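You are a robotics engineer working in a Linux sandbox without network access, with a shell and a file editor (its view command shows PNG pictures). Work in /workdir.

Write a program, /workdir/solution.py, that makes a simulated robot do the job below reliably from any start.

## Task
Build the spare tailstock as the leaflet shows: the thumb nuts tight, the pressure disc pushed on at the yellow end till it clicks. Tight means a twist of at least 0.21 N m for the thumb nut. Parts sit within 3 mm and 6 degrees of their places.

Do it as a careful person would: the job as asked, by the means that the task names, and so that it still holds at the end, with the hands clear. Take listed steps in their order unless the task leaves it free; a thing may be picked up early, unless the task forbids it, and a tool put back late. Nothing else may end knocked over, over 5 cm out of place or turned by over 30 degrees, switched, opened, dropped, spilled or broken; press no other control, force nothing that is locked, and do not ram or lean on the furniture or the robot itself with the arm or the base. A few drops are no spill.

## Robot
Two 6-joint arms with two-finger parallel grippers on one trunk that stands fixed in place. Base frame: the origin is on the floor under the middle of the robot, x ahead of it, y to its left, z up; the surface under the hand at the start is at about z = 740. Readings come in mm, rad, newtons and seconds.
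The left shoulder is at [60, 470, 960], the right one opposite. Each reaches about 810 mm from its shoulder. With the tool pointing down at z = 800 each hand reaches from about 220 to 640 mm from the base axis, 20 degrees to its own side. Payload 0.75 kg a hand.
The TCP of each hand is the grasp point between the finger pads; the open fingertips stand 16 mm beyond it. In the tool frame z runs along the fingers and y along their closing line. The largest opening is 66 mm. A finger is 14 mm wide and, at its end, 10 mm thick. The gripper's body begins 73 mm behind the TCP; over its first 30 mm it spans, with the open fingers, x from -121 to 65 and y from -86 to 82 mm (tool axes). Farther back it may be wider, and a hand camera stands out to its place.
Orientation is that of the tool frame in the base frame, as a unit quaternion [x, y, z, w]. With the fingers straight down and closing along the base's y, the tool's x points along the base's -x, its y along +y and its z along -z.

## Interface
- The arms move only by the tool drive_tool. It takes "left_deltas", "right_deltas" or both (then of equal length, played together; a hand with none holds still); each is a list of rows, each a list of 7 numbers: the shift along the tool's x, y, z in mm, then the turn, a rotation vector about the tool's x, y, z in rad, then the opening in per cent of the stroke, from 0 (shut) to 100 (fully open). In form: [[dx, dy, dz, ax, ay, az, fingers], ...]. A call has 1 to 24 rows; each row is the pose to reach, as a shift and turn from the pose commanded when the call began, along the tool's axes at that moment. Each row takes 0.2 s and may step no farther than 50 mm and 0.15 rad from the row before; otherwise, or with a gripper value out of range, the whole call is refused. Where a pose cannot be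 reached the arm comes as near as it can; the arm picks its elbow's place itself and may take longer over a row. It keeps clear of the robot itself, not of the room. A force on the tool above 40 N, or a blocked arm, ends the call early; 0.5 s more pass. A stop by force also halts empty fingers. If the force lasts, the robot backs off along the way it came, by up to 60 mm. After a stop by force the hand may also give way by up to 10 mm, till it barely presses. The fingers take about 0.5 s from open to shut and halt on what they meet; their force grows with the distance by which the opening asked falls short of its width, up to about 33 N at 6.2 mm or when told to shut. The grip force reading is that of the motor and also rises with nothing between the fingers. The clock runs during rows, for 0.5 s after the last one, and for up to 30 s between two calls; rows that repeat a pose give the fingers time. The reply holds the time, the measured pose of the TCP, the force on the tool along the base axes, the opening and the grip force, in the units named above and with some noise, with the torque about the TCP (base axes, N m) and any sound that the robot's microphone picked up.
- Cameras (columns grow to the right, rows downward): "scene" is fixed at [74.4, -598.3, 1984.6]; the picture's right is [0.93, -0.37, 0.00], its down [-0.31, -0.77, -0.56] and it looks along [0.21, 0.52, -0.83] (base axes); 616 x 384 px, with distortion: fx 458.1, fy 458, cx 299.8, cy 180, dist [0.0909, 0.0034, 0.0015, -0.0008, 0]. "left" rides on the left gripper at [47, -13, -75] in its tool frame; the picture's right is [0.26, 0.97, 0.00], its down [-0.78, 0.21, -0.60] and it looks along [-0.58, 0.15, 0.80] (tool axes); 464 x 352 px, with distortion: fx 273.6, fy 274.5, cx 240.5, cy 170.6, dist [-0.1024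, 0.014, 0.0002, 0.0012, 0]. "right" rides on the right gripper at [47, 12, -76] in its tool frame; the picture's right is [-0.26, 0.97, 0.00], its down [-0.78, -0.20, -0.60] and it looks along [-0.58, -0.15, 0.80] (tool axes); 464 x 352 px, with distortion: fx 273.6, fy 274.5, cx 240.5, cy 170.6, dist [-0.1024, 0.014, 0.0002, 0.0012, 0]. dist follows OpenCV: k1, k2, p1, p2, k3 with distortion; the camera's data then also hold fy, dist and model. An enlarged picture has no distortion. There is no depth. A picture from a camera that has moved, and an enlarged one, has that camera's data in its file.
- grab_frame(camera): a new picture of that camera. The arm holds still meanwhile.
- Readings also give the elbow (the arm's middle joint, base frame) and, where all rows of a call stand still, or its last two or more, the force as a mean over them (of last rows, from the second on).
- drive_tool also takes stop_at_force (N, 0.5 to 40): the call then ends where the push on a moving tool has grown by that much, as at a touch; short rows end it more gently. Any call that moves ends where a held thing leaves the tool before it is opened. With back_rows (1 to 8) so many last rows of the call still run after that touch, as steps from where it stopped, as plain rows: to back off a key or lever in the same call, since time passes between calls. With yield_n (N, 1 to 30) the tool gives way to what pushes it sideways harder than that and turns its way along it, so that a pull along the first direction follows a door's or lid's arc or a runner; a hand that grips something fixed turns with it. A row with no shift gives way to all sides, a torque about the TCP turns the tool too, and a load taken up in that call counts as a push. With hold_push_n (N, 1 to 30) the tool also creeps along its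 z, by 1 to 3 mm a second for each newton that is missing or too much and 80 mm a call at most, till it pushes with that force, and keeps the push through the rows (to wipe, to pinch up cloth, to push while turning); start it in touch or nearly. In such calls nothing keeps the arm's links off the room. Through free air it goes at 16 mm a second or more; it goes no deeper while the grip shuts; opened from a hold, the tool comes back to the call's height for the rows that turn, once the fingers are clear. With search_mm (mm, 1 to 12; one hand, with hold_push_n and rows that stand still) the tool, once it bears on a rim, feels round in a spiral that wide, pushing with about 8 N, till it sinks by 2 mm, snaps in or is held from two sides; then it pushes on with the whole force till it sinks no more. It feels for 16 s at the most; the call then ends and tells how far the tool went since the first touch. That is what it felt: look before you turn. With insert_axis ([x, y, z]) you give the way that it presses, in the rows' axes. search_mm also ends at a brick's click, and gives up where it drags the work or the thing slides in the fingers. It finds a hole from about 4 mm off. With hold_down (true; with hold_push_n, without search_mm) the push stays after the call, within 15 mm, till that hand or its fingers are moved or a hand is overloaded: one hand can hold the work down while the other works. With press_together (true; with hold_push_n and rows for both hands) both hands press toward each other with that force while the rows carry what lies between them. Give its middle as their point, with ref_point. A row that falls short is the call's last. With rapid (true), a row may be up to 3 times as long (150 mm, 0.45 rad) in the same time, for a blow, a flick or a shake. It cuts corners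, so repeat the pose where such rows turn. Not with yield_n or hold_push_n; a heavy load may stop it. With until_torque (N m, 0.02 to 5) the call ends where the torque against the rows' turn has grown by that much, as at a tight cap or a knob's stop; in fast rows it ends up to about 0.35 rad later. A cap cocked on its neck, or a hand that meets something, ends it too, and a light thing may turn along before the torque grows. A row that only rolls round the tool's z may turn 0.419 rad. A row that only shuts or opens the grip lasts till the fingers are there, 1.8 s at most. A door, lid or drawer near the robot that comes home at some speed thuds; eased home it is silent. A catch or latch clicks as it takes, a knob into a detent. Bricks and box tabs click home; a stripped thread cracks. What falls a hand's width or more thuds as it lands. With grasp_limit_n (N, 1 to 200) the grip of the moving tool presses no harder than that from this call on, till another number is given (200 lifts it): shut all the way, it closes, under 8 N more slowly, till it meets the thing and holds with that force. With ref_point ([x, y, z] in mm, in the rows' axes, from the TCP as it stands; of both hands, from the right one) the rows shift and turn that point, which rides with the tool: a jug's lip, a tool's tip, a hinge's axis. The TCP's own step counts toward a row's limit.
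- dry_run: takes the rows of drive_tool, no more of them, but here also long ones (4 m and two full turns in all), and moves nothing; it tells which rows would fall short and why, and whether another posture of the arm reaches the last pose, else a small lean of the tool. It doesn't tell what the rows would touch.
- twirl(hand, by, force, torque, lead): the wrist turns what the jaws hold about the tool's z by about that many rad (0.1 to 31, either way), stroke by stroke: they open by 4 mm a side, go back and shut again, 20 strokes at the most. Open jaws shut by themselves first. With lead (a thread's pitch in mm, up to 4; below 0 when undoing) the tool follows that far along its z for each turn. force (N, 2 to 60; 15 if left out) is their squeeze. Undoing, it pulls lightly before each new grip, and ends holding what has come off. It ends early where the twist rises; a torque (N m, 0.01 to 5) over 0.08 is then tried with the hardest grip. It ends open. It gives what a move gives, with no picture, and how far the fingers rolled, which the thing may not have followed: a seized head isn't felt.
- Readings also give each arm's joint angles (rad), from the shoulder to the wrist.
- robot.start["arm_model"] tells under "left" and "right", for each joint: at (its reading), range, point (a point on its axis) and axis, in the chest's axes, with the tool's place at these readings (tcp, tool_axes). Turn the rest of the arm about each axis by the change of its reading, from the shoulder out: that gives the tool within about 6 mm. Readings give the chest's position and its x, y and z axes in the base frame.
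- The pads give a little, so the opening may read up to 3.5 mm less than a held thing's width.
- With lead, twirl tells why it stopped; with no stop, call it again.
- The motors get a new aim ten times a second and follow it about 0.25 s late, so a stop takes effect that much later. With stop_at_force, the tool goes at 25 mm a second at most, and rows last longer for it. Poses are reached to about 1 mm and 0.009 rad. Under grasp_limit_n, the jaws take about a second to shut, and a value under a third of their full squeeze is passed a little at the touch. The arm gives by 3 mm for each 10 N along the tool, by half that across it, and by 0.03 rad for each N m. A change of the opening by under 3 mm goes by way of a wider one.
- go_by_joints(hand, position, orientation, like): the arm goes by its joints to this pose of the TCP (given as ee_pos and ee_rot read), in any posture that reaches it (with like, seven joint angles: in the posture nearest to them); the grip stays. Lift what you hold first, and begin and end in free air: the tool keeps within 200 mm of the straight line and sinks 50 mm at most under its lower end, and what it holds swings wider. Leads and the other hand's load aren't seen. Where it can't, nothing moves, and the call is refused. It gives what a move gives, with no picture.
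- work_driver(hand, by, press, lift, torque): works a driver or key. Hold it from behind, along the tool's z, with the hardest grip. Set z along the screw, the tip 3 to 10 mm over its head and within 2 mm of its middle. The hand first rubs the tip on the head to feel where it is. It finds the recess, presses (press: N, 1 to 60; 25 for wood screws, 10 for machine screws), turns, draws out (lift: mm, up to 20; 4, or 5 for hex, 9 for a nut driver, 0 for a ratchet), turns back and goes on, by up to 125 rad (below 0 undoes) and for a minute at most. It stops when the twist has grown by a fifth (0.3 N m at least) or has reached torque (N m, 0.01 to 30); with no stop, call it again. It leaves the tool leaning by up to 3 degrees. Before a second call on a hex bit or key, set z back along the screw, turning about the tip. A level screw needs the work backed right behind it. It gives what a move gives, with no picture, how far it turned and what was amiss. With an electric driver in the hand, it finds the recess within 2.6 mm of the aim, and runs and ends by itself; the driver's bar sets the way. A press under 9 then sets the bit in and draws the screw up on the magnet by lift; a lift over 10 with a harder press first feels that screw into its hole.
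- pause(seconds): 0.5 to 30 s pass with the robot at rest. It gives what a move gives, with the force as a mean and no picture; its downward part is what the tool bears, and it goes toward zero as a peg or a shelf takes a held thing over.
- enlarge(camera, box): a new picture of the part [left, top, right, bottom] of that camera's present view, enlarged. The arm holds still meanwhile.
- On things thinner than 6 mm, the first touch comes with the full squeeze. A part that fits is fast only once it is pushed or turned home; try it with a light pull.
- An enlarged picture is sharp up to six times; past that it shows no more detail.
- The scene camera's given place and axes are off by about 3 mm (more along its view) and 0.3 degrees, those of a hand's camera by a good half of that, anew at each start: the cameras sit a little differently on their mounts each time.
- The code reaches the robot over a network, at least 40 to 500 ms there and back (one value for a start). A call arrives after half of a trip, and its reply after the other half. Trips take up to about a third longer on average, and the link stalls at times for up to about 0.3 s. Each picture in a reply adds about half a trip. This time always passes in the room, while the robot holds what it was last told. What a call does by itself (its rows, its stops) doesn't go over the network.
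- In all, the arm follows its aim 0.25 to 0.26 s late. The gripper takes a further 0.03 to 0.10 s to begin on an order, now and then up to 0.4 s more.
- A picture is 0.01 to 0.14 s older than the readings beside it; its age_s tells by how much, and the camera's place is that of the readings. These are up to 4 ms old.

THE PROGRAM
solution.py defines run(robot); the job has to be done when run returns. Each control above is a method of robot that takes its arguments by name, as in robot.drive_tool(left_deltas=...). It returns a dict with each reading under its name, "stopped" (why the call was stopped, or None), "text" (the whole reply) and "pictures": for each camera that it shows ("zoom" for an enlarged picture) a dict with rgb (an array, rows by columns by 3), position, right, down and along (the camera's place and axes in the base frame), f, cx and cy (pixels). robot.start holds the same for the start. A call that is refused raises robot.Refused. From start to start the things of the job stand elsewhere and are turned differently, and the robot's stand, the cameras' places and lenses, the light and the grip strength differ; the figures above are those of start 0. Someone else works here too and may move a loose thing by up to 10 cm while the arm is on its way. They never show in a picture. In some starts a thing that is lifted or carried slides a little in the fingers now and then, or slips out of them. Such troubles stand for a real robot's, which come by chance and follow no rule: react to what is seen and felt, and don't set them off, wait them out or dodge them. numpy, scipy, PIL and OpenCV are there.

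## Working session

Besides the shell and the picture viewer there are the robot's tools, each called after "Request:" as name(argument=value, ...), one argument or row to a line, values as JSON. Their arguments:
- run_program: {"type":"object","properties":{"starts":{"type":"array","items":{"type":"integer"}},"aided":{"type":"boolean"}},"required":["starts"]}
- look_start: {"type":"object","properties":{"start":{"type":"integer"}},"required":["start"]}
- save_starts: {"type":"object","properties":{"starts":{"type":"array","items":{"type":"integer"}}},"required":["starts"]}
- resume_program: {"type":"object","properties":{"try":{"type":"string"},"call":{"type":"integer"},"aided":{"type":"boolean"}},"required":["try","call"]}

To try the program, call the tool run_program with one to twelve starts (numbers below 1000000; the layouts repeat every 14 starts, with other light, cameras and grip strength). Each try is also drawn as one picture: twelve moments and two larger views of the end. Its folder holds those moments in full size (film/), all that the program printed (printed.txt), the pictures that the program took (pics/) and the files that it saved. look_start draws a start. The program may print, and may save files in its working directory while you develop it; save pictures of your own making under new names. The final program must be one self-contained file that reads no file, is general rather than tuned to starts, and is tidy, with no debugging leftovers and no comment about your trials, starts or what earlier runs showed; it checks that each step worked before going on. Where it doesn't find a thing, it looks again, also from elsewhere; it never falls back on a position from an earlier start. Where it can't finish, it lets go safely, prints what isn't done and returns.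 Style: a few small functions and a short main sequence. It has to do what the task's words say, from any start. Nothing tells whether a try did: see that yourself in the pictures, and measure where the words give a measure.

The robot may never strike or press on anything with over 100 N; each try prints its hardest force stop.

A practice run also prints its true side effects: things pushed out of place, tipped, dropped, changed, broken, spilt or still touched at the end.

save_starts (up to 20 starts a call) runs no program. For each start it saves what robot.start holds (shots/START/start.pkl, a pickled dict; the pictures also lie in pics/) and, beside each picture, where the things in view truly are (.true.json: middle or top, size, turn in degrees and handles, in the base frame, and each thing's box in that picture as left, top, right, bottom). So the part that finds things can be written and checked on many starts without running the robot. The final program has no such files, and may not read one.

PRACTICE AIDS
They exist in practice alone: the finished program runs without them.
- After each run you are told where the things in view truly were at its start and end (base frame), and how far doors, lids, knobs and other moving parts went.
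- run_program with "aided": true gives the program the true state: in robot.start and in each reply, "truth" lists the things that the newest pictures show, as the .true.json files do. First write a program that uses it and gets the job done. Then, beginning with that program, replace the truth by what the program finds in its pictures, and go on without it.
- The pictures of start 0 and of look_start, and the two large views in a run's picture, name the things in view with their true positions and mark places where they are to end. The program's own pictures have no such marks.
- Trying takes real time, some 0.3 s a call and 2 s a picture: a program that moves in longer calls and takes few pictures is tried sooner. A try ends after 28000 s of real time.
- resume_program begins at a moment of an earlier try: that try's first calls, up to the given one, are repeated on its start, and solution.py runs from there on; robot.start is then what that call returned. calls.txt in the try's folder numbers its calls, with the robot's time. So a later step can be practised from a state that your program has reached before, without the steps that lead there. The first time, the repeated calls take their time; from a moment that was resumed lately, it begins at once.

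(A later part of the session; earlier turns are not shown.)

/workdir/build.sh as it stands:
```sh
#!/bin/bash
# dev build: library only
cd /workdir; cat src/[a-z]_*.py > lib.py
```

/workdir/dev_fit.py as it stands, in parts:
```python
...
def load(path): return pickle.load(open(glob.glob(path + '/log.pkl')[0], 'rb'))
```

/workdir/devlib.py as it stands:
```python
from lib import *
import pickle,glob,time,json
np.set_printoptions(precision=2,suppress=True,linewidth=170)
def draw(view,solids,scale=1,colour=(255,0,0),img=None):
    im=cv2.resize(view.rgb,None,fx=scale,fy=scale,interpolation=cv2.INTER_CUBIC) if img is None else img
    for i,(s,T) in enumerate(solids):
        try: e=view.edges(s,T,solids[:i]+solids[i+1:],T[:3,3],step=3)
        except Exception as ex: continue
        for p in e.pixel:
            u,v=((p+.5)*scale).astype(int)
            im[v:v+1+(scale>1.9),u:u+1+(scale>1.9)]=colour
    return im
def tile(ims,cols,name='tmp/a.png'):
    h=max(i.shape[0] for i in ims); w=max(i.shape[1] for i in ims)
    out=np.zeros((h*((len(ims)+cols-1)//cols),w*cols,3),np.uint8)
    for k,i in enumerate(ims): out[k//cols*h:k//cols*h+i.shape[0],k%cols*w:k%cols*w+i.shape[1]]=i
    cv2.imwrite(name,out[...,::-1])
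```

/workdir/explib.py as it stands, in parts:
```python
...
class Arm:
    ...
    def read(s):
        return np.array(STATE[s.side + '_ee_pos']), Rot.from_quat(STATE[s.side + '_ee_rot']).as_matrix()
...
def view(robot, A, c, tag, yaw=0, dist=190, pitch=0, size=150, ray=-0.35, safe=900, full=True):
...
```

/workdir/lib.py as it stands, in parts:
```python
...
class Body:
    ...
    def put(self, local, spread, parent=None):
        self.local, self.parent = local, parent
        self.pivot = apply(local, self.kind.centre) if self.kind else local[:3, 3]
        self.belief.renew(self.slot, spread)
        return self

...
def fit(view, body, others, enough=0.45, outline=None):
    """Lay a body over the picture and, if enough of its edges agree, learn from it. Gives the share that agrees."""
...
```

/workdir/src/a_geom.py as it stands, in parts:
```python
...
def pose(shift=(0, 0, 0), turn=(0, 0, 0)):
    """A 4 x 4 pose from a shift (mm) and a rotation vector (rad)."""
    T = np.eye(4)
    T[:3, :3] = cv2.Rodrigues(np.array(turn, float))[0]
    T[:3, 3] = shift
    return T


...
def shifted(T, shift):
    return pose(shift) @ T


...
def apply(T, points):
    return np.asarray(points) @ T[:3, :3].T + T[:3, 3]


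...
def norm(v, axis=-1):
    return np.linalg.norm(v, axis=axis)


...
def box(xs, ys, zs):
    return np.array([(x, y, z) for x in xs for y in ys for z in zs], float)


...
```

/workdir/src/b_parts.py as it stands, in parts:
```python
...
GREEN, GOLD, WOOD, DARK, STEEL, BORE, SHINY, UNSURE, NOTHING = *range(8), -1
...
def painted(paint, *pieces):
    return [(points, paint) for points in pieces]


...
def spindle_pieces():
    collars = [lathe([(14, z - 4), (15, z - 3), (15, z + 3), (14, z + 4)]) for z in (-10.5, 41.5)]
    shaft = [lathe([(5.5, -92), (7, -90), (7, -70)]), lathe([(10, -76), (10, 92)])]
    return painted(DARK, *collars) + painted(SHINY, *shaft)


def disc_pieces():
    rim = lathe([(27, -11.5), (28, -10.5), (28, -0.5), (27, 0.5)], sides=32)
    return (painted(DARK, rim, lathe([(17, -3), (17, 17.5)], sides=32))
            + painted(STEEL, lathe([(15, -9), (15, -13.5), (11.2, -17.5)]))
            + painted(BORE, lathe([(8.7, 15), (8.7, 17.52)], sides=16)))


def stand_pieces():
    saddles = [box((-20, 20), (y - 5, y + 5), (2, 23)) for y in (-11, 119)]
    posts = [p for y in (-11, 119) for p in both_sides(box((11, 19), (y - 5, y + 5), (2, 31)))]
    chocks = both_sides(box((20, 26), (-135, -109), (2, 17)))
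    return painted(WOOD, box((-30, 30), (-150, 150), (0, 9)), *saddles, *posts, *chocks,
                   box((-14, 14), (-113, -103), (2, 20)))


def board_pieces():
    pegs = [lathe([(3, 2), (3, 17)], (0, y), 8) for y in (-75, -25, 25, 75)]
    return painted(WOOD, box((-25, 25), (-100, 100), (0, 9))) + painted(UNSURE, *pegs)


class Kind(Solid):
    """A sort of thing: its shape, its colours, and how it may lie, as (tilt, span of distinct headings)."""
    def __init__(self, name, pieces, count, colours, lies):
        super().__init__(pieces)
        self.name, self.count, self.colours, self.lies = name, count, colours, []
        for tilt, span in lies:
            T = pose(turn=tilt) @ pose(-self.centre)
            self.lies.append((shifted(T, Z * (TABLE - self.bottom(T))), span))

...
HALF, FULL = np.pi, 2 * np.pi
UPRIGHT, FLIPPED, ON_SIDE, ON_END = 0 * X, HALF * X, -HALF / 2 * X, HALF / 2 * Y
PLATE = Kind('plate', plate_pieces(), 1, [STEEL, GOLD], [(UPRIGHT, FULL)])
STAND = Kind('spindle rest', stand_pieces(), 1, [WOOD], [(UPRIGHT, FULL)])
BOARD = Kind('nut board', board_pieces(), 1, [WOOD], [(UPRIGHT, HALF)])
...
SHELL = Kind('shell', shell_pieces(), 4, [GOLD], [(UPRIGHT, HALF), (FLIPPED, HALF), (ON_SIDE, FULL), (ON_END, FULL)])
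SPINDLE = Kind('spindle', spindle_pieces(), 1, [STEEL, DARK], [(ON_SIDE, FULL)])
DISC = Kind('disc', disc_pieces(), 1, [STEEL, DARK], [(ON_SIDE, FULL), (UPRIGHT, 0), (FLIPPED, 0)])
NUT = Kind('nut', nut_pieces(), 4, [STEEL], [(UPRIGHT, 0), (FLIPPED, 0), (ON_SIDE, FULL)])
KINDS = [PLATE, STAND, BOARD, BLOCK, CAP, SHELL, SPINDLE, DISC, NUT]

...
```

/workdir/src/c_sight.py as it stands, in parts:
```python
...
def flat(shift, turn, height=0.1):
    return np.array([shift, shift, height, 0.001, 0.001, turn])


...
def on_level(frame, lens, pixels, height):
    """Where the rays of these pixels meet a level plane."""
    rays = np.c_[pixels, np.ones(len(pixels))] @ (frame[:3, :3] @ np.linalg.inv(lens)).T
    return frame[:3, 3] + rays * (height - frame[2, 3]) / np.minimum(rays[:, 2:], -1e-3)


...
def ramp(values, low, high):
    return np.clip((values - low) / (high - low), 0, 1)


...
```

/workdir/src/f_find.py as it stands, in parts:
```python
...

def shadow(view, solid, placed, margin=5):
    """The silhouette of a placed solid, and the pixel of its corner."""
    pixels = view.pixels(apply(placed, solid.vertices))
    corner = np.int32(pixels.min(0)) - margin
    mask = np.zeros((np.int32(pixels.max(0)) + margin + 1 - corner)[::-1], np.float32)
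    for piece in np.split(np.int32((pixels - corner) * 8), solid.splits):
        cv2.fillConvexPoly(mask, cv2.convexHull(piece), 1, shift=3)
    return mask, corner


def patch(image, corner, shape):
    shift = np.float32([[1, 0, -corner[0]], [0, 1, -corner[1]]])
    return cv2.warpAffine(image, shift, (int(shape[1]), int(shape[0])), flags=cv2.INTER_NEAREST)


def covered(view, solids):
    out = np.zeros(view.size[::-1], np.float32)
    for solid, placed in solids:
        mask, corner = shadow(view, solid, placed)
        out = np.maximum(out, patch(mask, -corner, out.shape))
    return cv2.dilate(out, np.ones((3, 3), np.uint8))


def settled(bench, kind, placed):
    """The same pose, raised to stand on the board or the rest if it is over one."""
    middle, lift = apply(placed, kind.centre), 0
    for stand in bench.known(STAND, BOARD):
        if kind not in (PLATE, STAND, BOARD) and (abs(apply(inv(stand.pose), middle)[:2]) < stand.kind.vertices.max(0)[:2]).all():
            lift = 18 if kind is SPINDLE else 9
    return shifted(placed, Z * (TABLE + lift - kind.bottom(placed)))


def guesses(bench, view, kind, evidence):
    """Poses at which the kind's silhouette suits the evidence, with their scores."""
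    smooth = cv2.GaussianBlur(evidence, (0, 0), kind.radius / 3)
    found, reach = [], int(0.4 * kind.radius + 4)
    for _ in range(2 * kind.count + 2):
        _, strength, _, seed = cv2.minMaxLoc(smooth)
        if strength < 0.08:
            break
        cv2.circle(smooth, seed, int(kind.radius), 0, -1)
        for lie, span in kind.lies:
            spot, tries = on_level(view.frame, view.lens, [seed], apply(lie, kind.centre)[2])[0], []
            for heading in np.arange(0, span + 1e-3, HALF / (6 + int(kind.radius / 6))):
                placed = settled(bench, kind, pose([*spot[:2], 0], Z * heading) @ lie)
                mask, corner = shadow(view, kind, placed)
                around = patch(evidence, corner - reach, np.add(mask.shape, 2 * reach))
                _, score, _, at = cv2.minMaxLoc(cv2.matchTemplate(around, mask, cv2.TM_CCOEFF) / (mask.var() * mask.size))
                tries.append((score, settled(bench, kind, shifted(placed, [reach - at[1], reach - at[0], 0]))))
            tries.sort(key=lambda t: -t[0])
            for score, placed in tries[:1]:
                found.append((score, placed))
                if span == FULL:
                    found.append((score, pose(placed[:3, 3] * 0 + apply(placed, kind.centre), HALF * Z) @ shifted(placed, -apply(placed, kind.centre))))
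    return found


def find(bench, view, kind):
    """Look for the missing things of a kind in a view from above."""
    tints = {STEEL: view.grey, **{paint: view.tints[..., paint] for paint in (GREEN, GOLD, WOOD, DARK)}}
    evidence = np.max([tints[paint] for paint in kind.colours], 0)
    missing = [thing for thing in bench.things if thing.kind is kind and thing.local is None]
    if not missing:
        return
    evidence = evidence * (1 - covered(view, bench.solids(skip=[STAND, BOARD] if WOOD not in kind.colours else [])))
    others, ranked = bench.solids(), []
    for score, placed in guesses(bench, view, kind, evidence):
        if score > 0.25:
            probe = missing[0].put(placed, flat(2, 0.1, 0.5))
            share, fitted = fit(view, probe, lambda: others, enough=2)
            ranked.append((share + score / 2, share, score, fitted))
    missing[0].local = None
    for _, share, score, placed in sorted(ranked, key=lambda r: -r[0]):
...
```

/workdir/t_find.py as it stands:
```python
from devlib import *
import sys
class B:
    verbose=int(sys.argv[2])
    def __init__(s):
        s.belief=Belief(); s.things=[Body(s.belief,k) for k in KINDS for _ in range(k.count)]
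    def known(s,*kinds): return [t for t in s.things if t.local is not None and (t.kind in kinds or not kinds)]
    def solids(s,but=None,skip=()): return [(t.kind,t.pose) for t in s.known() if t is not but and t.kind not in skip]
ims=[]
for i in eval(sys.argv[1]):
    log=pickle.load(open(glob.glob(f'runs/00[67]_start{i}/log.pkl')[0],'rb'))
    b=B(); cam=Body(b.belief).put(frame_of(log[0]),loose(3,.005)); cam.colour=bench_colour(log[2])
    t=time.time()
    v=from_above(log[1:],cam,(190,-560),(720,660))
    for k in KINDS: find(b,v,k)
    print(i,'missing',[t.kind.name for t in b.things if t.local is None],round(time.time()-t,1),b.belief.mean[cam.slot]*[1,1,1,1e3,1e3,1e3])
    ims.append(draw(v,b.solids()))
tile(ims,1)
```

View /workdir/tmp/a.png

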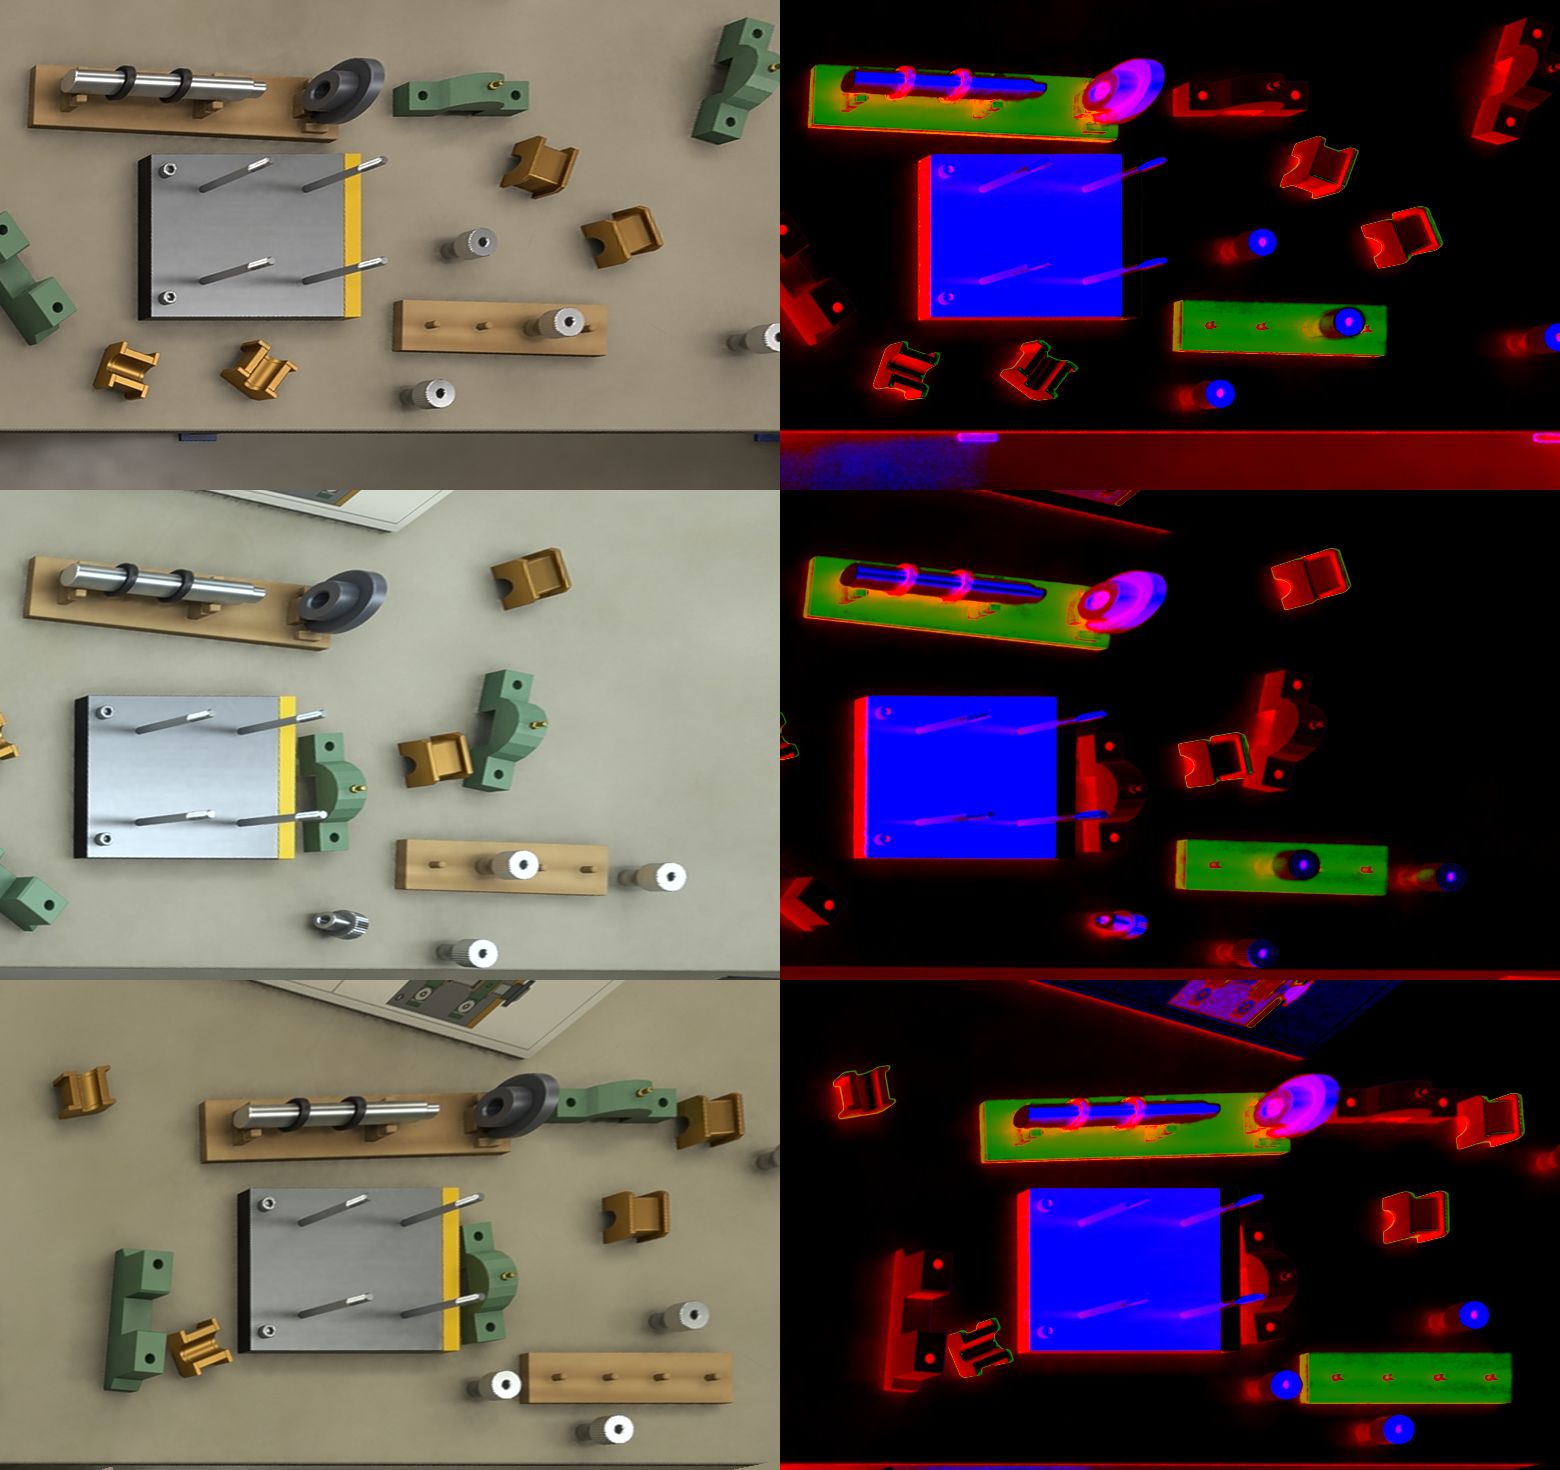

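```bash
cd /workdir; python3 - <<'E'
s=open('src/f_find.py').read()
s=s[:s.index('def guesses(')]+'''def guesses(bench, view, kind, evidence):
    """For each blob of evidence, the poses at which the kind's silhouette suits it best, with their scores."""
    smooth = cv2.blur(cv2.blur(evidence, (kind.girth, kind.girth)), (int(kind.radius), int(kind.radius)))
    reach = int(0.4 * kind.radius + 6)
    for _ in range(2 * kind.count + 3):
        _, strength, _, seed = cv2.minMaxLoc(smooth)
        if strength < 0.1:
            return
        cv2.circle(smooth, seed, int(1.2 * kind.radius), 0, -1)
        found = []
        for lie, span in kind.lies:
            spot, tries = on_level(view.frame, view.lens, [seed], apply(lie, kind.centre)[2])[0], []
            for heading in np.arange(0, max(span - 1e-3, 1e-3), HALF / (6 + 2 * int(kind.radius / 12))):
                placed = settled(bench, kind, pose([*spot[:2], 0], Z * heading) @ lie)
                mask, corner = shadow(view, kind, placed)
                around = patch(evidence, corner - reach, np.add(mask.shape, 2 * reach))
                _, score, _, at = cv2.minMaxLoc(cv2.matchTemplate(around, mask, cv2.TM_CCOEFF) / mask.var() / mask.size)
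                tries.append((score, shifted(placed, [reach - at[1], reach - at[0], 0])))
            found += [(score, settled(bench, kind, placed)) for i, (score, placed) in enumerate(tries)
                      if score >= max(tries[i - 1][0], tries[(i + 1) % len(tries)][0])]
        best = max(score for score, _ in found)
        yield [(score, placed) for score, placed in found if score > max(0.3, 0.75 * best)]


def evidence_for(bench, view, kind):
    """How much each pixel looks like the kind, leaving out the floor and the things already known."""
    steel = np.max([view.grey, ramp(view.light, 0.2, 0.4), 0.5 * ramp(view.light, -0.1, -0.4)], 0)
    evidence = np.max([steel if paint == STEEL else view.tints[..., paint] for paint in kind.colours], 0)
    if STEEL in kind.colours:
        evidence[np.median(view.light, 1) < -0.2] = 0
    solids = [(solid, T) for solid, T in bench.solids() if WOOD in kind.colours or solid not in (STAND, BOARD)]
    return evidence * (1 - covered(view, solids))


def find(bench, view, kind):
    """Look for the missing things of a kind in a view from above."""
    missing = [thing for thing in bench.things if thing.kind is kind and thing.local is None]
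    others, ranked = bench.solids(), []
    for blob in guesses(bench, view, kind, evidence_for(bench, view, kind)) if missing else []:
        for score, placed in blob:
            share, fitted = fit(view, missing[0].put(placed, flat(4, 0.15, 0.5)), lambda: others, enough=2)
            missing[0].local = None
            ranked.append((share + score / 2, share, score, fitted))
    for merit, share, score, placed in sorted(ranked, key=lambda r: -r[0]):
        near = [norm((thing.centre - apply(placed, kind.centre))[:2]) for thing in bench.known(kind)]
        taken = missing and merit > 0.8 and min(near, default=99) > 25
        if bench.verbose and min(near, default=99) > 25 and (taken or merit>.75) or bench.verbose > 1: print('  ', kind.name, bool(taken), round(share, 2), round(score, 2), apply(placed, kind.centre).round(), placed[2, :3].round())
        if taken:
            thing = missing.pop().put(settled(bench, kind, placed), flat(1.5, 0.04, 0.5))
            fit(view, thing, lambda: bench.solids(but=thing), enough=0)
'''
open('src/f_find.py','w').write(s)
s=open('src/b_parts.py').read()
s=s.replace("        for tilt, span in lies:\n","        self.girth = int(np.sort(np.ptp(self.vertices, axis=0))[1] / 2)\n        for tilt, span in lies:\n")
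s=s.replace("DISC = Kind('disc', disc_pieces(), 1, [STEEL, DARK]","DISC = Kind('disc', disc_pieces(), 1, [STEEL]").replace("spindle_pieces(), 1, [STEEL, DARK]","spindle_pieces(), 1, [STEEL]")
s=s.replace("SHELL, SPINDLE, DISC, NUT]","SHELL, DISC, SPINDLE, NUT]")
open('src/b_parts.py','w').write(s)
E
./build.sh; python3 -m cProfile -s tottime t_find.py "[0,1]" 1 | head -90 | cut -c1-150
```

```text
   plate True 0.85 0.75 [443. 147. 781.] [-0. -0.  1.]
   spindle rest False 0.51 0.53 [582. 196. 755.] [-0.  0.  1.]
   nut board True 0.76 0.82 [ 349. -120.  748.] [-0. -0.  1.]
   nut board False 0.53 0.6 [ 350. -148.  748.] [-0. -0.  1.]
   nut board False 0.54 0.47 [577. 146. 748.] [-0.  0.  1.]
   block True 0.82 0.81 [504. 374. 761.] [ 0. -0.  1.]
   block True 0.8 0.8 [309. 208. 761.] [ 0. -0.  1.]
   block False 0.42 0.72 [609. -73. 761.] [ 0.  0. -1.]
   cap True 0.73 0.84 [ 487. -251.  759.] [-0.  0.  1.]
   cap True 0.57 0.84 [609. -73. 759.] [0. 0. 1.]
   shell True 0.82 0.88 [348. 350. 750.] [-0.  0.  1.]
   shell True 0.77 0.83 [ 459. -189.  750.] [ 0.  0. -1.]
   shell True 0.76 0.83 [385. 584. 750.] [ 0.  0. -1.]
   shell True 0.74 0.81 [ 485. -109.  750.] [-0.  0. -1.]
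   disc True 0.71 0.53 [580.  83. 768.] [ 0. -1. -0.]
   spindle True 0.76 0.35 [593. 253. 755.] [ 0. -1.  0.]
   spindle False 0.69 0.34 [595. 283. 755.] [-0. -1. -0.]
   nut True 0.86 0.73 [ 313. -322.  753.] [-0.  0.  1.]
   nut True 0.85 0.67 [496. -51. 754.] [-0. -0.  1.]
   nut True 0.86 0.49 [257. -12. 754.] [ 0. -1.  0.]
   nut True 0.8 0.55 [ 332. -144.  763.] [0. 0. 1.]
   nut False 0.71 0.35 [671. 304. 754.] [-0. -1.  0.]
0 missing ['spindle rest'] 29.5 [-1.08 -1.75 10.28  0.85 -0.28 -0.81]
   plate True 0.81 0.81 [439.  91. 781.] [ 0. -0.  1.]
   spindle rest True 0.58 0.53 [575. 152. 755.] [-0. -0.  1.]
   nut board True 0.72 0.74 [ 350. -159.  748.] [ 0. -0.  1.]
   block True 0.85 0.84 [557. 486. 761.] [-0.  0.  1.]
   block True 0.82 0.89 [400. 331. 761.] [-0. -0.  1.]
   cap True 0.77 0.87 [ 593. -386.  759.] [-0.  0.  1.]
   cap True 0.68 0.86 [ 577. -119.  759.] [0. 0. 1.]
   shell True 0.8 0.89 [307. 215. 750.] [-0.  0.  1.]
   shell True 0.79 0.89 [307.  85. 750.] [-0. -0.  1.]
   shell True 0.73 0.89 [ 507. -191.  750.] [ 0. -0. -1.]
   shell True 0.68 0.87 [ 438. -271.  750.] [ 0.  0. -1.]
   disc True 0.64 0.68 [569.  34. 777.] [-0. -1. -0.]
   spindle True 0.73 0.43 [578. 197. 773.] [-0. -1. -0.]
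   spindle False 0.63 0.38 [580. 228. 773.] [ 0. -1.  0.]
   spindle False 0.62 0.32 [580. 229. 773.] [-0. -1.  0.]
   nut True 0.82 0.59 [282. -74. 754.] [-0.  0.  1.]
   nut True 0.79 0.51 [ 428. -115.  754.] [-0.  0.  1.]
   nut True 0.74 0.53 [ 349. -185.  763.] [-0.  0.  1.]
   nut True 0.77 0.45 [ 336. -398.  753.] [-0. -0.  1.]
1 missing [] 29.5 [-0.67 -1.58  8.3   7.8  -1.35 -1.37]
         4177000 function calls (4162082 primitive calls) in 61.237 seconds

   Ordered by: internal time

   ncalls  tottime  percall  cumtime  percall filename:lineno(function)
     4886   41.011    0.008   41.011    0.008 {matchTemplate}
    90096    1.572    0.000    1.572    0.000 {method 'reduce' of 'numpy.ufunc' objects}
    50189    1.400    0.000    1.400    0.000 {Rodrigues}
    10136    1.082    0.000    3.209    0.000 lib.py:100(cast)
      403    1.030    0.003    2.819    0.007 lib.py:436(search)
     4969    0.789    0.000    0.789    0.000 {warpAffine}
     4474    0.592    0.000    0.592    0.000 {method 'reduceat' of 'numpy.ufunc' objects}
     1339    0.483    0.000    0.483    0.000 {method 'take' of 'numpy.ndarray' objects}
    95949    0.426    0.000    0.595    0.000 _twodim_base_impl.py:176(eye)
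    14668    0.424    0.000    1.288    0.000 numeric.py:1556(cross)
    46025    0.396    0.000    0.410    0.000 lib.py:37(apply)
     3224    0.392    0.000    0.392    0.000 {remap}
      129    0.365    0.003   47.233    0.366 lib.py:563(guesses)
     4886    0.364    0.000    0.783    0.000 _methods.py:150(_var)
        2    0.354    0.177    0.798    0.399 lib.py:515(from_above)
      806    0.346    0.000    1.219    0.002 lib.py:417(peaks)
    50189    0.345    0.000    2.145    0.000 lib.py:14(pose)
     1242    0.325    0.000    5.360    0.004 lib.py:393(edges)
        8    0.317    0.040    0.317    0.040 {GaussianBlur}
    88302    0.305    0.000    0.459    0.000 numeric.py:1420(normalize_axis_tuple)
     1242    0.266    0.000    3.718    0.003 lib.py:461(first_hits)
     1329    0.250    0.000    0.843    0.001 lib.py:380(field)
    24364    0.250    0.000    0.398    0.000 lib.py:30(inv)
       20    0.244    0.012    0.244    0.012 {warpPerspective}
   115144    0.242    0.000    0.242    0.000 {built-in method numpy.zeros}
    17320    0.240    0.000    1.870    0.000 lib.py:292(pose)
    20808    0.234    0.000    0.878    0.000 _linalg.py:2623(norm)
    44648    0.228    0.000    0.228    0.000 {fillConvexPoly}
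      403    0.221    0.001   10.383    0.026 lib.py:476(fit)
     4969    0.218    0.000    1.830    0.000 lib.py:531(shadow)
    44146    0.217    0.000    0.772    0.000 numeric.py:1482(moveaxis)
    27937    0.211    0.000    1.225    0.000 lib.py:26(shifted)
     1246    0.195    0.000    0.203    0.000 _shape_base_impl.py:676(dstack)
     4723    0.194    0.000    0.215    0.000 _methods.py:98(_clip)
     5001    0.169    0.000    0.169    0.000 {minMaxLoc}
     4908    0.152    0.000    0.162    0.000 _methods.py:75(_count_reduce_items)
     1242    0.143    0.000    0.512    0.000 lib.py:117(outline)
     2237    0.135    0.000    0.135    0.000 {method 'argmax' of 'numpy.ndarray' objects}
      122    0.124    0.001    0.497    0.004 lib.py:349(<genexpr>)
    44648    0.123    0.000    0.123    0.000 {convexHull}
     5712    0.118    0.000    1.508    0.000 lib.py:554(settled)
     4969    0.117    0.000    0.256    0.000 _shape_base_impl.py:749(array_split)
```

```bash
cd /workdir; cat > t.py <<'E'
from devlib import *
log=pickle.load(open('runs/011_start0/log.pkl','rb'))
L5=pickle.load(open('runs/005_start3/log.pkl','rb'))
ims=[log[i]['rgb'] for i in (12,13,16,19)]+[L5[i]['rgb'] for i in (25,27,29,41)]
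tile([cv2.resize(i,(560,425),interpolation=cv2.INTER_CUBIC) if i.shape[1]<600 else cv2.resize(i,(560,350)) for i in ims],3)
E
python3 t.py
```

```text
(no output)
```

View /workdir/tmp/a.png

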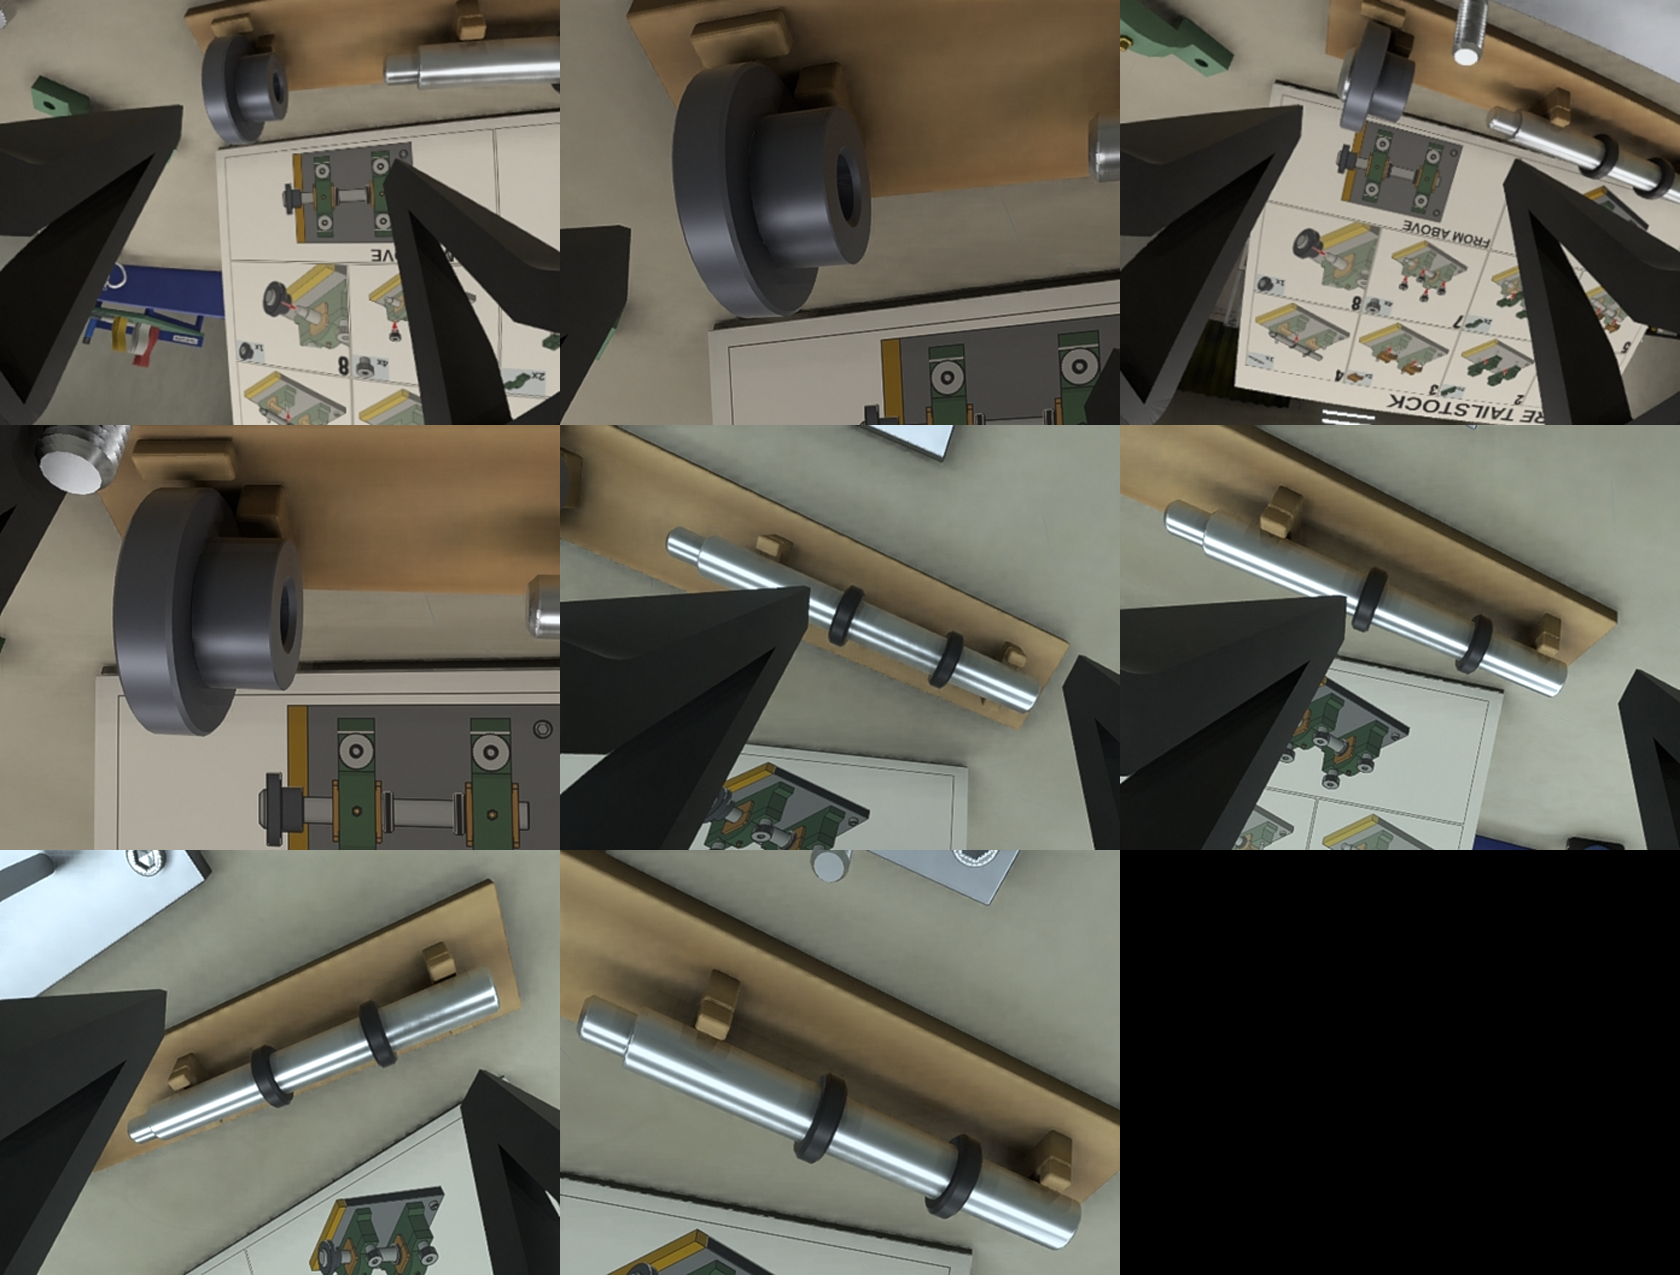

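```bash
cd /workdir; python3 - <<'E'
s=open('src/b_parts.py').read()
a=s.index('def stand_pieces'); b=s.index('def board_pieces')
s=s[:a]+s[b:]
s=s.replace("Kind('spindle rest', stand_pieces(), 1, [WOOD], [(UPRIGHT, FULL)])","Kind('spindle rest', painted(WOOD, box((-30, 30), (-150, 150), (0, 9))), 1, [WOOD], [(UPRIGHT, HALF)])")
open('src/b_parts.py','w').write(s)

s=open('src/f_find.py').read()
a=s.index('def shadow('); b=s.index('def settled(')
s=s[:a]+'''def silhouette(canvas, solid, pixels):
    """Paint a solid, given the pixels of its vertices, on the canvas."""
    for piece in np.split(pixels, solid.splits):
        if abs(piece).max() < 4000:
            cv2.fillConvexPoly(canvas, cv2.convexHull(np.int32(piece * 8)), 1, shift=3)
    return canvas


def best_match(view, kind, placed, small, shrink):
    """How well the kind's silhouette suits a shrunken map of evidence, and the shift that makes it suit best."""
    pixels = (view.pixels(apply(placed, kind.vertices)) + 0.5) / shrink - 0.5
    corner, reach = np.int32(pixels.min(0)) - 2, int((0.4 * kind.radius + 6) / shrink)
    size = np.int32(pixels.max(0)) + 4 - corner
    mask = silhouette(np.zeros(size[::-1], np.float32), kind, pixels - corner)
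    around = cv2.warpAffine(small, np.c_[np.eye(2), reach - corner], (size + 2 * reach).tolist())
    _, score, _, at = cv2.minMaxLoc(cv2.matchTemplate(around, mask, cv2.TM_CCOEFF))
    return score / mask.var() / mask.size, shifted(placed, shrink * np.array([reach - at[1], reach - at[0], 0]))


'''+s[b:]
a=s.index("                mask, corner = shadow(view, kind, placed)\n                around"); b=s.index("            found += [")
s=s[:a]+"                tries.append(best_match(view, kind, placed, small, shrink))\n"+s[b:]
s=s.replace("    reach = int(0.4 * kind.radius + 6)\n","    shrink = 1 + kind.girth // 14 + (kind.radius > 50)\n    small = cv2.resize(evidence, None, None, 1 / shrink, 1 / shrink, cv2.INTER_AREA)\n")
a=s.index("    solids = [(solid, T) for solid, T in bench.solids() if"); b=s.index("def find(")
s=s[:a]+'''    known = np.zeros_like(evidence)
    for solid, placed in bench.solids():
        if WOOD in kind.colours or solid not in (STAND, BOARD):
            silhouette(known, solid, view.pixels(apply(placed, solid.vertices)))
    return evidence * (1 - cv2.dilate(known, np.ones((5, 5))))


'''+s[b:]
s=s.replace("merit > 0.8 and","merit > 0.72 and")
open('src/f_find.py','w').write(s)
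s=open('src/a_geom.py').read()
s=s.replace('''    T = np.eye(4)
    T[:3, :3] = cv2.Rodrigues(np.array(turn, float))[0]
    T[:3, 3] = shift
    return T''','''    T = np.eye(4)
    T[:3, 3] = shift
    if any(turn):
        T[:3, :3] = cv2.Rodrigues(np.array(turn, float))[0]
    return T''')
open('src/a_geom.py','w').write(s)
E
sed -i 's/^tile(ims,1)/pickle.dump(ims,open("tmp\/ims%s.pkl"%sys.argv[3],"wb"))/' t_find.py
export OMP_NUM_THREADS=1 OPENBLAS_NUM_THREADS=1; ./build.sh; python3 t_find.py "range(7)" 1 0 > tmp/f0.txt & python3 t_find.py "range(7,14)" 1 1 > tmp/f1.txt; wait; cat tmp/f0.txt tmp/f1.txt | grep -v -E "(plate|block|cap|board|rest) True 0.[6-9]" | cut -c1-110
```

```text
   spindle rest True 0.58 0.51 [579. 195. 744.] [ 0. -0.  1.]
   nut board False 0.53 0.62 [ 347. -149.  748.] [-0. -0.  1.]
   cap True 0.56 0.8 [606. -74. 759.] [0. 0. 1.]
   shell True 0.82 0.83 [343. 349. 750.] [-0.  0.  1.]
   shell True 0.81 0.8 [379. 579. 750.] [0. 0. 1.]
   shell True 0.79 0.78 [ 481. -111.  750.] [-0. -0. -1.]
   shell True 0.77 0.81 [ 456. -190.  750.] [ 0.  0. -1.]
   disc True 0.73 0.5 [573.  78. 777.] [ 0. -1.  0.]
   spindle True 0.74 0.35 [581. 239. 773.] [-0. -1. -0.]
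   nut True 0.86 0.69 [ 310. -323.  754.] [-0.  0.  1.]
   nut True 0.84 0.64 [492. -52. 753.] [-0. -0.  1.]
   nut True 0.86 0.48 [253. -14. 754.] [-0. -1.  0.]
   nut True 0.82 0.5 [ 329. -146.  763.] [-0. -0.  1.]
   nut False 0.69 0.35 [665. 304. 754.] [-0. -1.  0.]
0 missing [] 13.4 [-2.99 -3.23 12.01 -0.12  0.07  1.72]
   shell True 0.81 0.85 [307.  87. 750.] [-0. -0.  1.]
   shell True 0.8 0.85 [307. 216. 750.] [-0.  0.  1.]
   shell True 0.75 0.85 [ 507. -189.  750.] [ 0. -0. -1.]
   shell True 0.69 0.84 [ 437. -270.  750.] [ 0.  0. -1.]
   disc True 0.67 0.66 [569.  35. 777.] [-0. -1. -0.]
   spindle True 0.73 0.4 [578. 199. 773.] [-0. -1. -0.]
   spindle False 0.63 0.37 [580. 230. 773.] [ 0. -1.  0.]
   nut True 0.84 0.56 [282. -72. 754.] [-0. -0.  1.]
   nut True 0.78 0.5 [ 428. -114.  753.] [-0.  0.  1.]
   nut True 0.76 0.51 [ 348. -184.  763.] [-0.  0.  1.]
   nut True 0.77 0.44 [ 334. -397.  753.] [-0. -0.  1.]
1 missing [] 15.3 [-0.86 -0.14  8.4   7.95 -1.26 -1.65]
   shell True 0.73 0.82 [ 416. -317.  750.] [-0. -0. -1.]
   shell True 0.72 0.83 [580. 309. 750.] [-0.  0.  1.]
   shell True 0.73 0.79 [ 553. -381.  750.] [-0. -0. -1.]
   shell True 0.61 0.83 [338. 201. 750.] [ 0.  0. -1.]
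   disc True 0.64 0.46 [ 563. -149.  777.] [-0. -1. -0.]
   spindle True 0.68 0.42 [574.  11. 773.] [-0. -1.  0.]
   spindle False 0.62 0.38 [575.  41. 773.] [ 0. -1. -0.]
   nut True 0.83 0.62 [ 269. -229.  754.] [0. 0. 1.]
   nut True 0.82 0.61 [ 410. -163.  753.] [0. 0. 1.]
   nut True 0.84 0.51 [ 283. -336.  753.] [0. 0. 1.]
   nut True 0.77 0.52 [ 313. -287.  763.] [0. 0. 1.]
   nut False 0.61 0.56 [ 416. -138.  754.] [-0. -1.  0.]
2 missing [] 15.6 [-2.12 -4.46  9.53 -2.57  1.17  1.48]
   spindle rest True 0.58 0.6 [598. 188. 744.] [-0. -0.  1.]
   shell True 0.78 0.83 [454. 386. 750.] [ 0. -0.  1.]
   shell True 0.78 0.77 [ 432. -204.  750.] [ 0. -0. -1.]
   shell True 0.69 0.82 [522. 495. 750.] [ 0. -0.  1.]
   shell True 0.7 0.8 [ 630. -205.  750.] [-0.  0. -1.]
   spindle True 0.69 0.4 [603. 232. 773.] [ 0. -1. -0.]
3 missing ['block', 'disc', 'nut', 'nut', 'nut', 'nut'] 16.5 [-3.69  0.06  8.12  1.25  0.83 -3.33]
   nut board False 0.55 0.55 [ 335. -107.  748.] [0. 0. 1.]
   shell True 0.76 0.83 [481. 592. 750.] [0. 0. 1.]
   shell True 0.76 0.83 [ 547. -171.  750.] [ 0.  0. -1.]
   shell True 0.75 0.81 [548. 464. 750.] [ 0. -0.  1.]
   shell True 0.74 0.82 [423. -84. 750.] [-0. -0. -1.]
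   disc True 0.64 0.56 [601. 141. 777.] [-0. -1. -0.]
   spindle True 0.67 0.38 [564. 299. 773.] [-0. -1. -0.]
   spindle False 0.62 0.31 [557. 329. 773.] [-0. -1. -0.]
   nut True 0.83 0.69 [ 329. -223.  753.] [0. 0. 1.]
   nut True 0.83 0.65 [431. -18. 753.] [ 0. -0.  1.]
   nut True 0.83 0.6 [293.  30. 754.] [ 0. -0.  1.]
   nut True 0.77 0.64 [354. -85. 762.] [-0. -0.  1.]
4 missing [] 16.0 [-0.96  1.18  7.73 -3.35  0.64  0.65]
   nut board True 0.58 0.68 [ 293. -130.  748.] [-0.  0.  1.]
   shell True 0.81 0.82 [461. 309. 750.] [-0. -0.  1.]
   shell True 0.75 0.87 [ 457. -236.  750.] [ 0. -0. -1.]
   shell True 0.76 0.83 [ 393. -151.  750.] [ 0. -0. -1.]
   shell True 0.77 0.81 [257. 310. 750.] [-0.  0.  1.]
   nut True 0.61 0.57 [602.  15. 754.] [ 0. -1.  0.]
5 missing ['disc', 'spindle', 'nut', 'nut', 'nut'] 16.1 [-0.67 -0.68  5.89  5.38  0.33  0.21]
   shell True 0.75 0.84 [425. 351. 750.] [-0. -0.  1.]
   shell True 0.71 0.86 [ 588. -190.  750.] [-0.  0. -1.]
   shell True 0.74 0.8 [409. -95. 750.] [-0.  0. -1.]
   disc True 0.61 0.67 [554.  35. 777.] [ 0. -1. -0.]
   spindle True 0.75 0.36 [572. 197. 773.] [ 0. -1. -0.]
   nut True 0.84 0.49 [247.   5. 754.] [-0. -1.  0.]
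   nut True 0.78 0.36 [ 217. -120.  753.] [-0. -0.  1.]
   nut True 0.65 0.32 [705. -35. 754.] [-0. -1. -0.]
6 missing ['shell', 'nut'] 16.2 [-0.13  1.49  8.72  2.38  0.88  0.33]
   block False 0.6 0.53 [223. 305. 761.] [ 0.  0. -1.]
   cap False 0.48 0.61 [223. 307. 759.] [ 0. -0.  1.]
   shell True 0.82 0.84 [566. 407. 750.] [0. 0. 1.]
   shell True 0.77 0.78 [ 433. -147.  750.] [-0. -0. -1.]
   shell True 0.76 0.79 [466. 505. 750.] [ 0. -0.  1.]
   shell True 0.72 0.84 [ 503. -113.  750.] [ 0.  0. -1.]
   disc True 0.69 0.51 [628.  79. 777.] [ 0. -1.  0.]
   spindle True 0.75 0.4 [630. 242. 773.] [-0. -1.  0.]
   spindle False 0.66 0.39 [630. 272. 773.] [-0. -1. -0.]
   nut True 0.83 0.65 [496. -49. 753.] [-0.  0.  1.]
   nut True 0.84 0.63 [417.   9. 753.] [0. 0. 1.]
   nut True 0.81 0.61 [ 427. -213.  753.] [-0. -0.  1.]
   nut True 0.85 0.49 [294. -53. 753.] [-0. -0.  1.]
7 missing [] 14.6 [-0.34  1.72  8.86 -4.39  1.16  0.38]
   cap True 0.54 0.78 [303.  31. 759.] [ 0. -0.  1.]
   shell True 0.78 0.81 [467. 461. 750.] [ 0. -0.  1.]
   shell True 0.73 0.78 [494. 294. 750.] [ 0. -0.  1.]
   shell True 0.68 0.78 [ 391. -168.  750.] [-0.  0. -1.]
   shell True 0.53 0.79 [ 505. -197.  750.] [ 0. -0. -1.]
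   disc True 0.69 0.47 [574. 116. 777.] [-0. -1. -0.]
   spindle True 0.74 0.37 [578. 278. 773.] [ 0. -1.  0.]
   nut True 0.81 0.78 [ 236. -145.  754.] [-0.  0.  1.]
   nut True 0.78 0.65 [407. -56. 753.] [-0.  0.  1.]
   nut True 0.8 0.6 [ 327. -187.  762.] [0. 0. 1.]
   nut True 0.7 0.31 [ 492. -555.  754.] [ 0. -1. -0.]
   nut False 0.62 0.34 [ 435. -549.  754.] [ 0.  0. -1.]
   nut False 0.61 0.33 [ 436. -548.  754.] [-0. -1.  0.]
   nut False 0.61 0.32 [ 429. -545.  754.] [-0. -1. -0.]
   nut False 0.61 0.31 [700.  86. 754.] [ 0. -1.  0.]
8 missing [] 13.1 [-0.37  1.24  4.8  -3.12  2.48  0.73]
   nut board False 0.48 0.62 [ 326. -247.  748.] [-0. -0.  1.]
   block False 0.47 0.61 [311. 271. 761.] [0. 0. 1.]
   shell True 0.84 0.8 [465. 244. 750.] [-0. -0.  1.]
   shell True 0.77 0.84 [352. 138. 750.] [-0. -0.  1.]
   shell True 0.77 0.83 [ 538. -318.  750.] [-0.  0. -1.]
   shell True 0.76 0.79 [ 425. -319.  750.] [-0.  0. -1.]
   disc True 0.62 0.5 [644. -64. 777.] [-0. -1. -0.]
   spindle True 0.74 0.45 [606.  94. 773.] [ 0. -1. -0.]
   nut True 0.85 0.61 [352. -63. 754.] [-0.  0. -1.]
   nut True 0.81 0.68 [ 432. -199.  753.] [-0.  0.  1.]
   nut True 0.81 0.64 [ 518. -406.  754.] [-0. -0.  1.]
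   nut True 0.72 0.6 [ 324. -241.  763.] [-0.  0.  1.]
   nut False 0.57 0.36 [ 237. -296.  754.] [-0. -0.  1.]
9 missing [] 14.3 [-1.59 -1.48  6.83  1.11  1.   -0.45]
   nut board True 0.59 0.86 [ 279. -284.  748.] [0. 0. 1.]
   shell True 0.75 0.79 [564. 255. 750.] [-0. -0.  1.]
   shell True 0.73 0.83 [310. 143. 750.] [-0. -0.  1.]
   shell True 0.66 0.81 [ 533. -360.  750.] [-0.  0. -1.]
   shell True 0.64 0.81 [ 438. -287.  750.] [ 0.  0. -1.]
   disc True 0.63 0.55 [ 534. -135.  777.] [ 0. -1. -0.]
   spindle True 0.72 0.38 [531.  27. 773.] [-0. -1. -0.]
   nut True 0.81 0.5 [ 270. -141.  753.] [ 0. -0.  1.]
   nut True 0.8 0.47 [ 495. -431.  753.] [-0.  0.  1.]
   nut True 0.79 0.5 [ 226. -249.  753.] [0. 0. 1.]
   nut True 0.79 0.5 [ 337. -322.  753.] [-0. -0.  1.]
10 missing [] 15.8 [-2.27  0.88  7.59  6.9  -4.53 -2.85]
   block False 0.44 0.65 [ 487. -398.  761.] [-0. -0. -1.]
   shell True 0.79 0.84 [643. 390. 750.] [ 0. -0.  1.]
   shell True 0.76 0.84 [495. 259. 750.] [0. 0. 1.]
   shell True 0.74 0.83 [ 499. -211.  750.] [-0. -0. -1.]
   shell True 0.76 0.79 [ 416. -295.  750.] [-0. -0. -1.]
   disc True 0.69 0.47 [592.  21. 777.] [-0. -1. -0.]
   spindle True 0.72 0.49 [609. 182. 773.] [ 0. -1. -0.]
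   nut True 0.84 0.67 [ 405. -229.  754.] [ 0. -0.  1.]
   nut True 0.83 0.66 [ 472. -115.  754.] [ 0. -0.  1.]
   nut True 0.83 0.59 [ 303. -155.  763.] [0. 0. 1.]
   nut True 0.75 0.62 [ 349. -198.  763.] [ 0. -0.  1.]
11 missing [] 14.6 [ 0.42 -2.29  6.33  1.8   1.1  -0.96]
   block False 0.46 0.61 [451. 598. 761.] [0. 0. 1.]
   shell True 0.76 0.84 [308. 168. 750.] [-0.  0.  1.]
   shell True 0.75 0.86 [575. 412. 750.] [-0. -0.  1.]
   shell True 0.74 0.8 [ 490. -136.  750.] [ 0.  0. -1.]
   shell True 0.76 0.77 [ 405. -212.  750.] [-0. -0. -1.]
   disc True 0.69 0.52 [614.  34. 777.] [ 0. -1. -0.]
   spindle True 0.71 0.43 [612. 195. 773.] [ 0. -1.  0.]
   nut True 0.81 0.69 [ 272. -147.  753.] [0. 0. 1.]
   nut True 0.83 0.64 [319.  67. 754.] [-0. -0.  1.]
   nut True 0.8 0.64 [ 440. -287.  753.] [-0. -0.  1.]
   nut True 0.84 0.51 [291. -92. 754.] [ 0. -0.  1.]
12 missing [] 15.7 [-1.18 -1.21 10.76 -1.22  2.36  0.98]
   shell True 0.77 0.84 [ 525. -309.  750.] [ 0.  0. -1.]
   shell True 0.76 0.84 [480. 404. 750.] [ 0. -0.  1.]
   shell True 0.69 0.81 [484. 271. 750.] [-0. -0.  1.]
   shell True 0.43 0.62 [ 460. -199.  750.] [-0.  0. -1.]
   nut True 0.49 0.52 [557. -21. 763.] [-0. -1. -0.]
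13 missing ['nut board', 'disc', 'spindle', 'nut', 'nut', 'nut'] 15.4 [-5.11 -6.64  9.89  2.75 -0.   -0.89]
```

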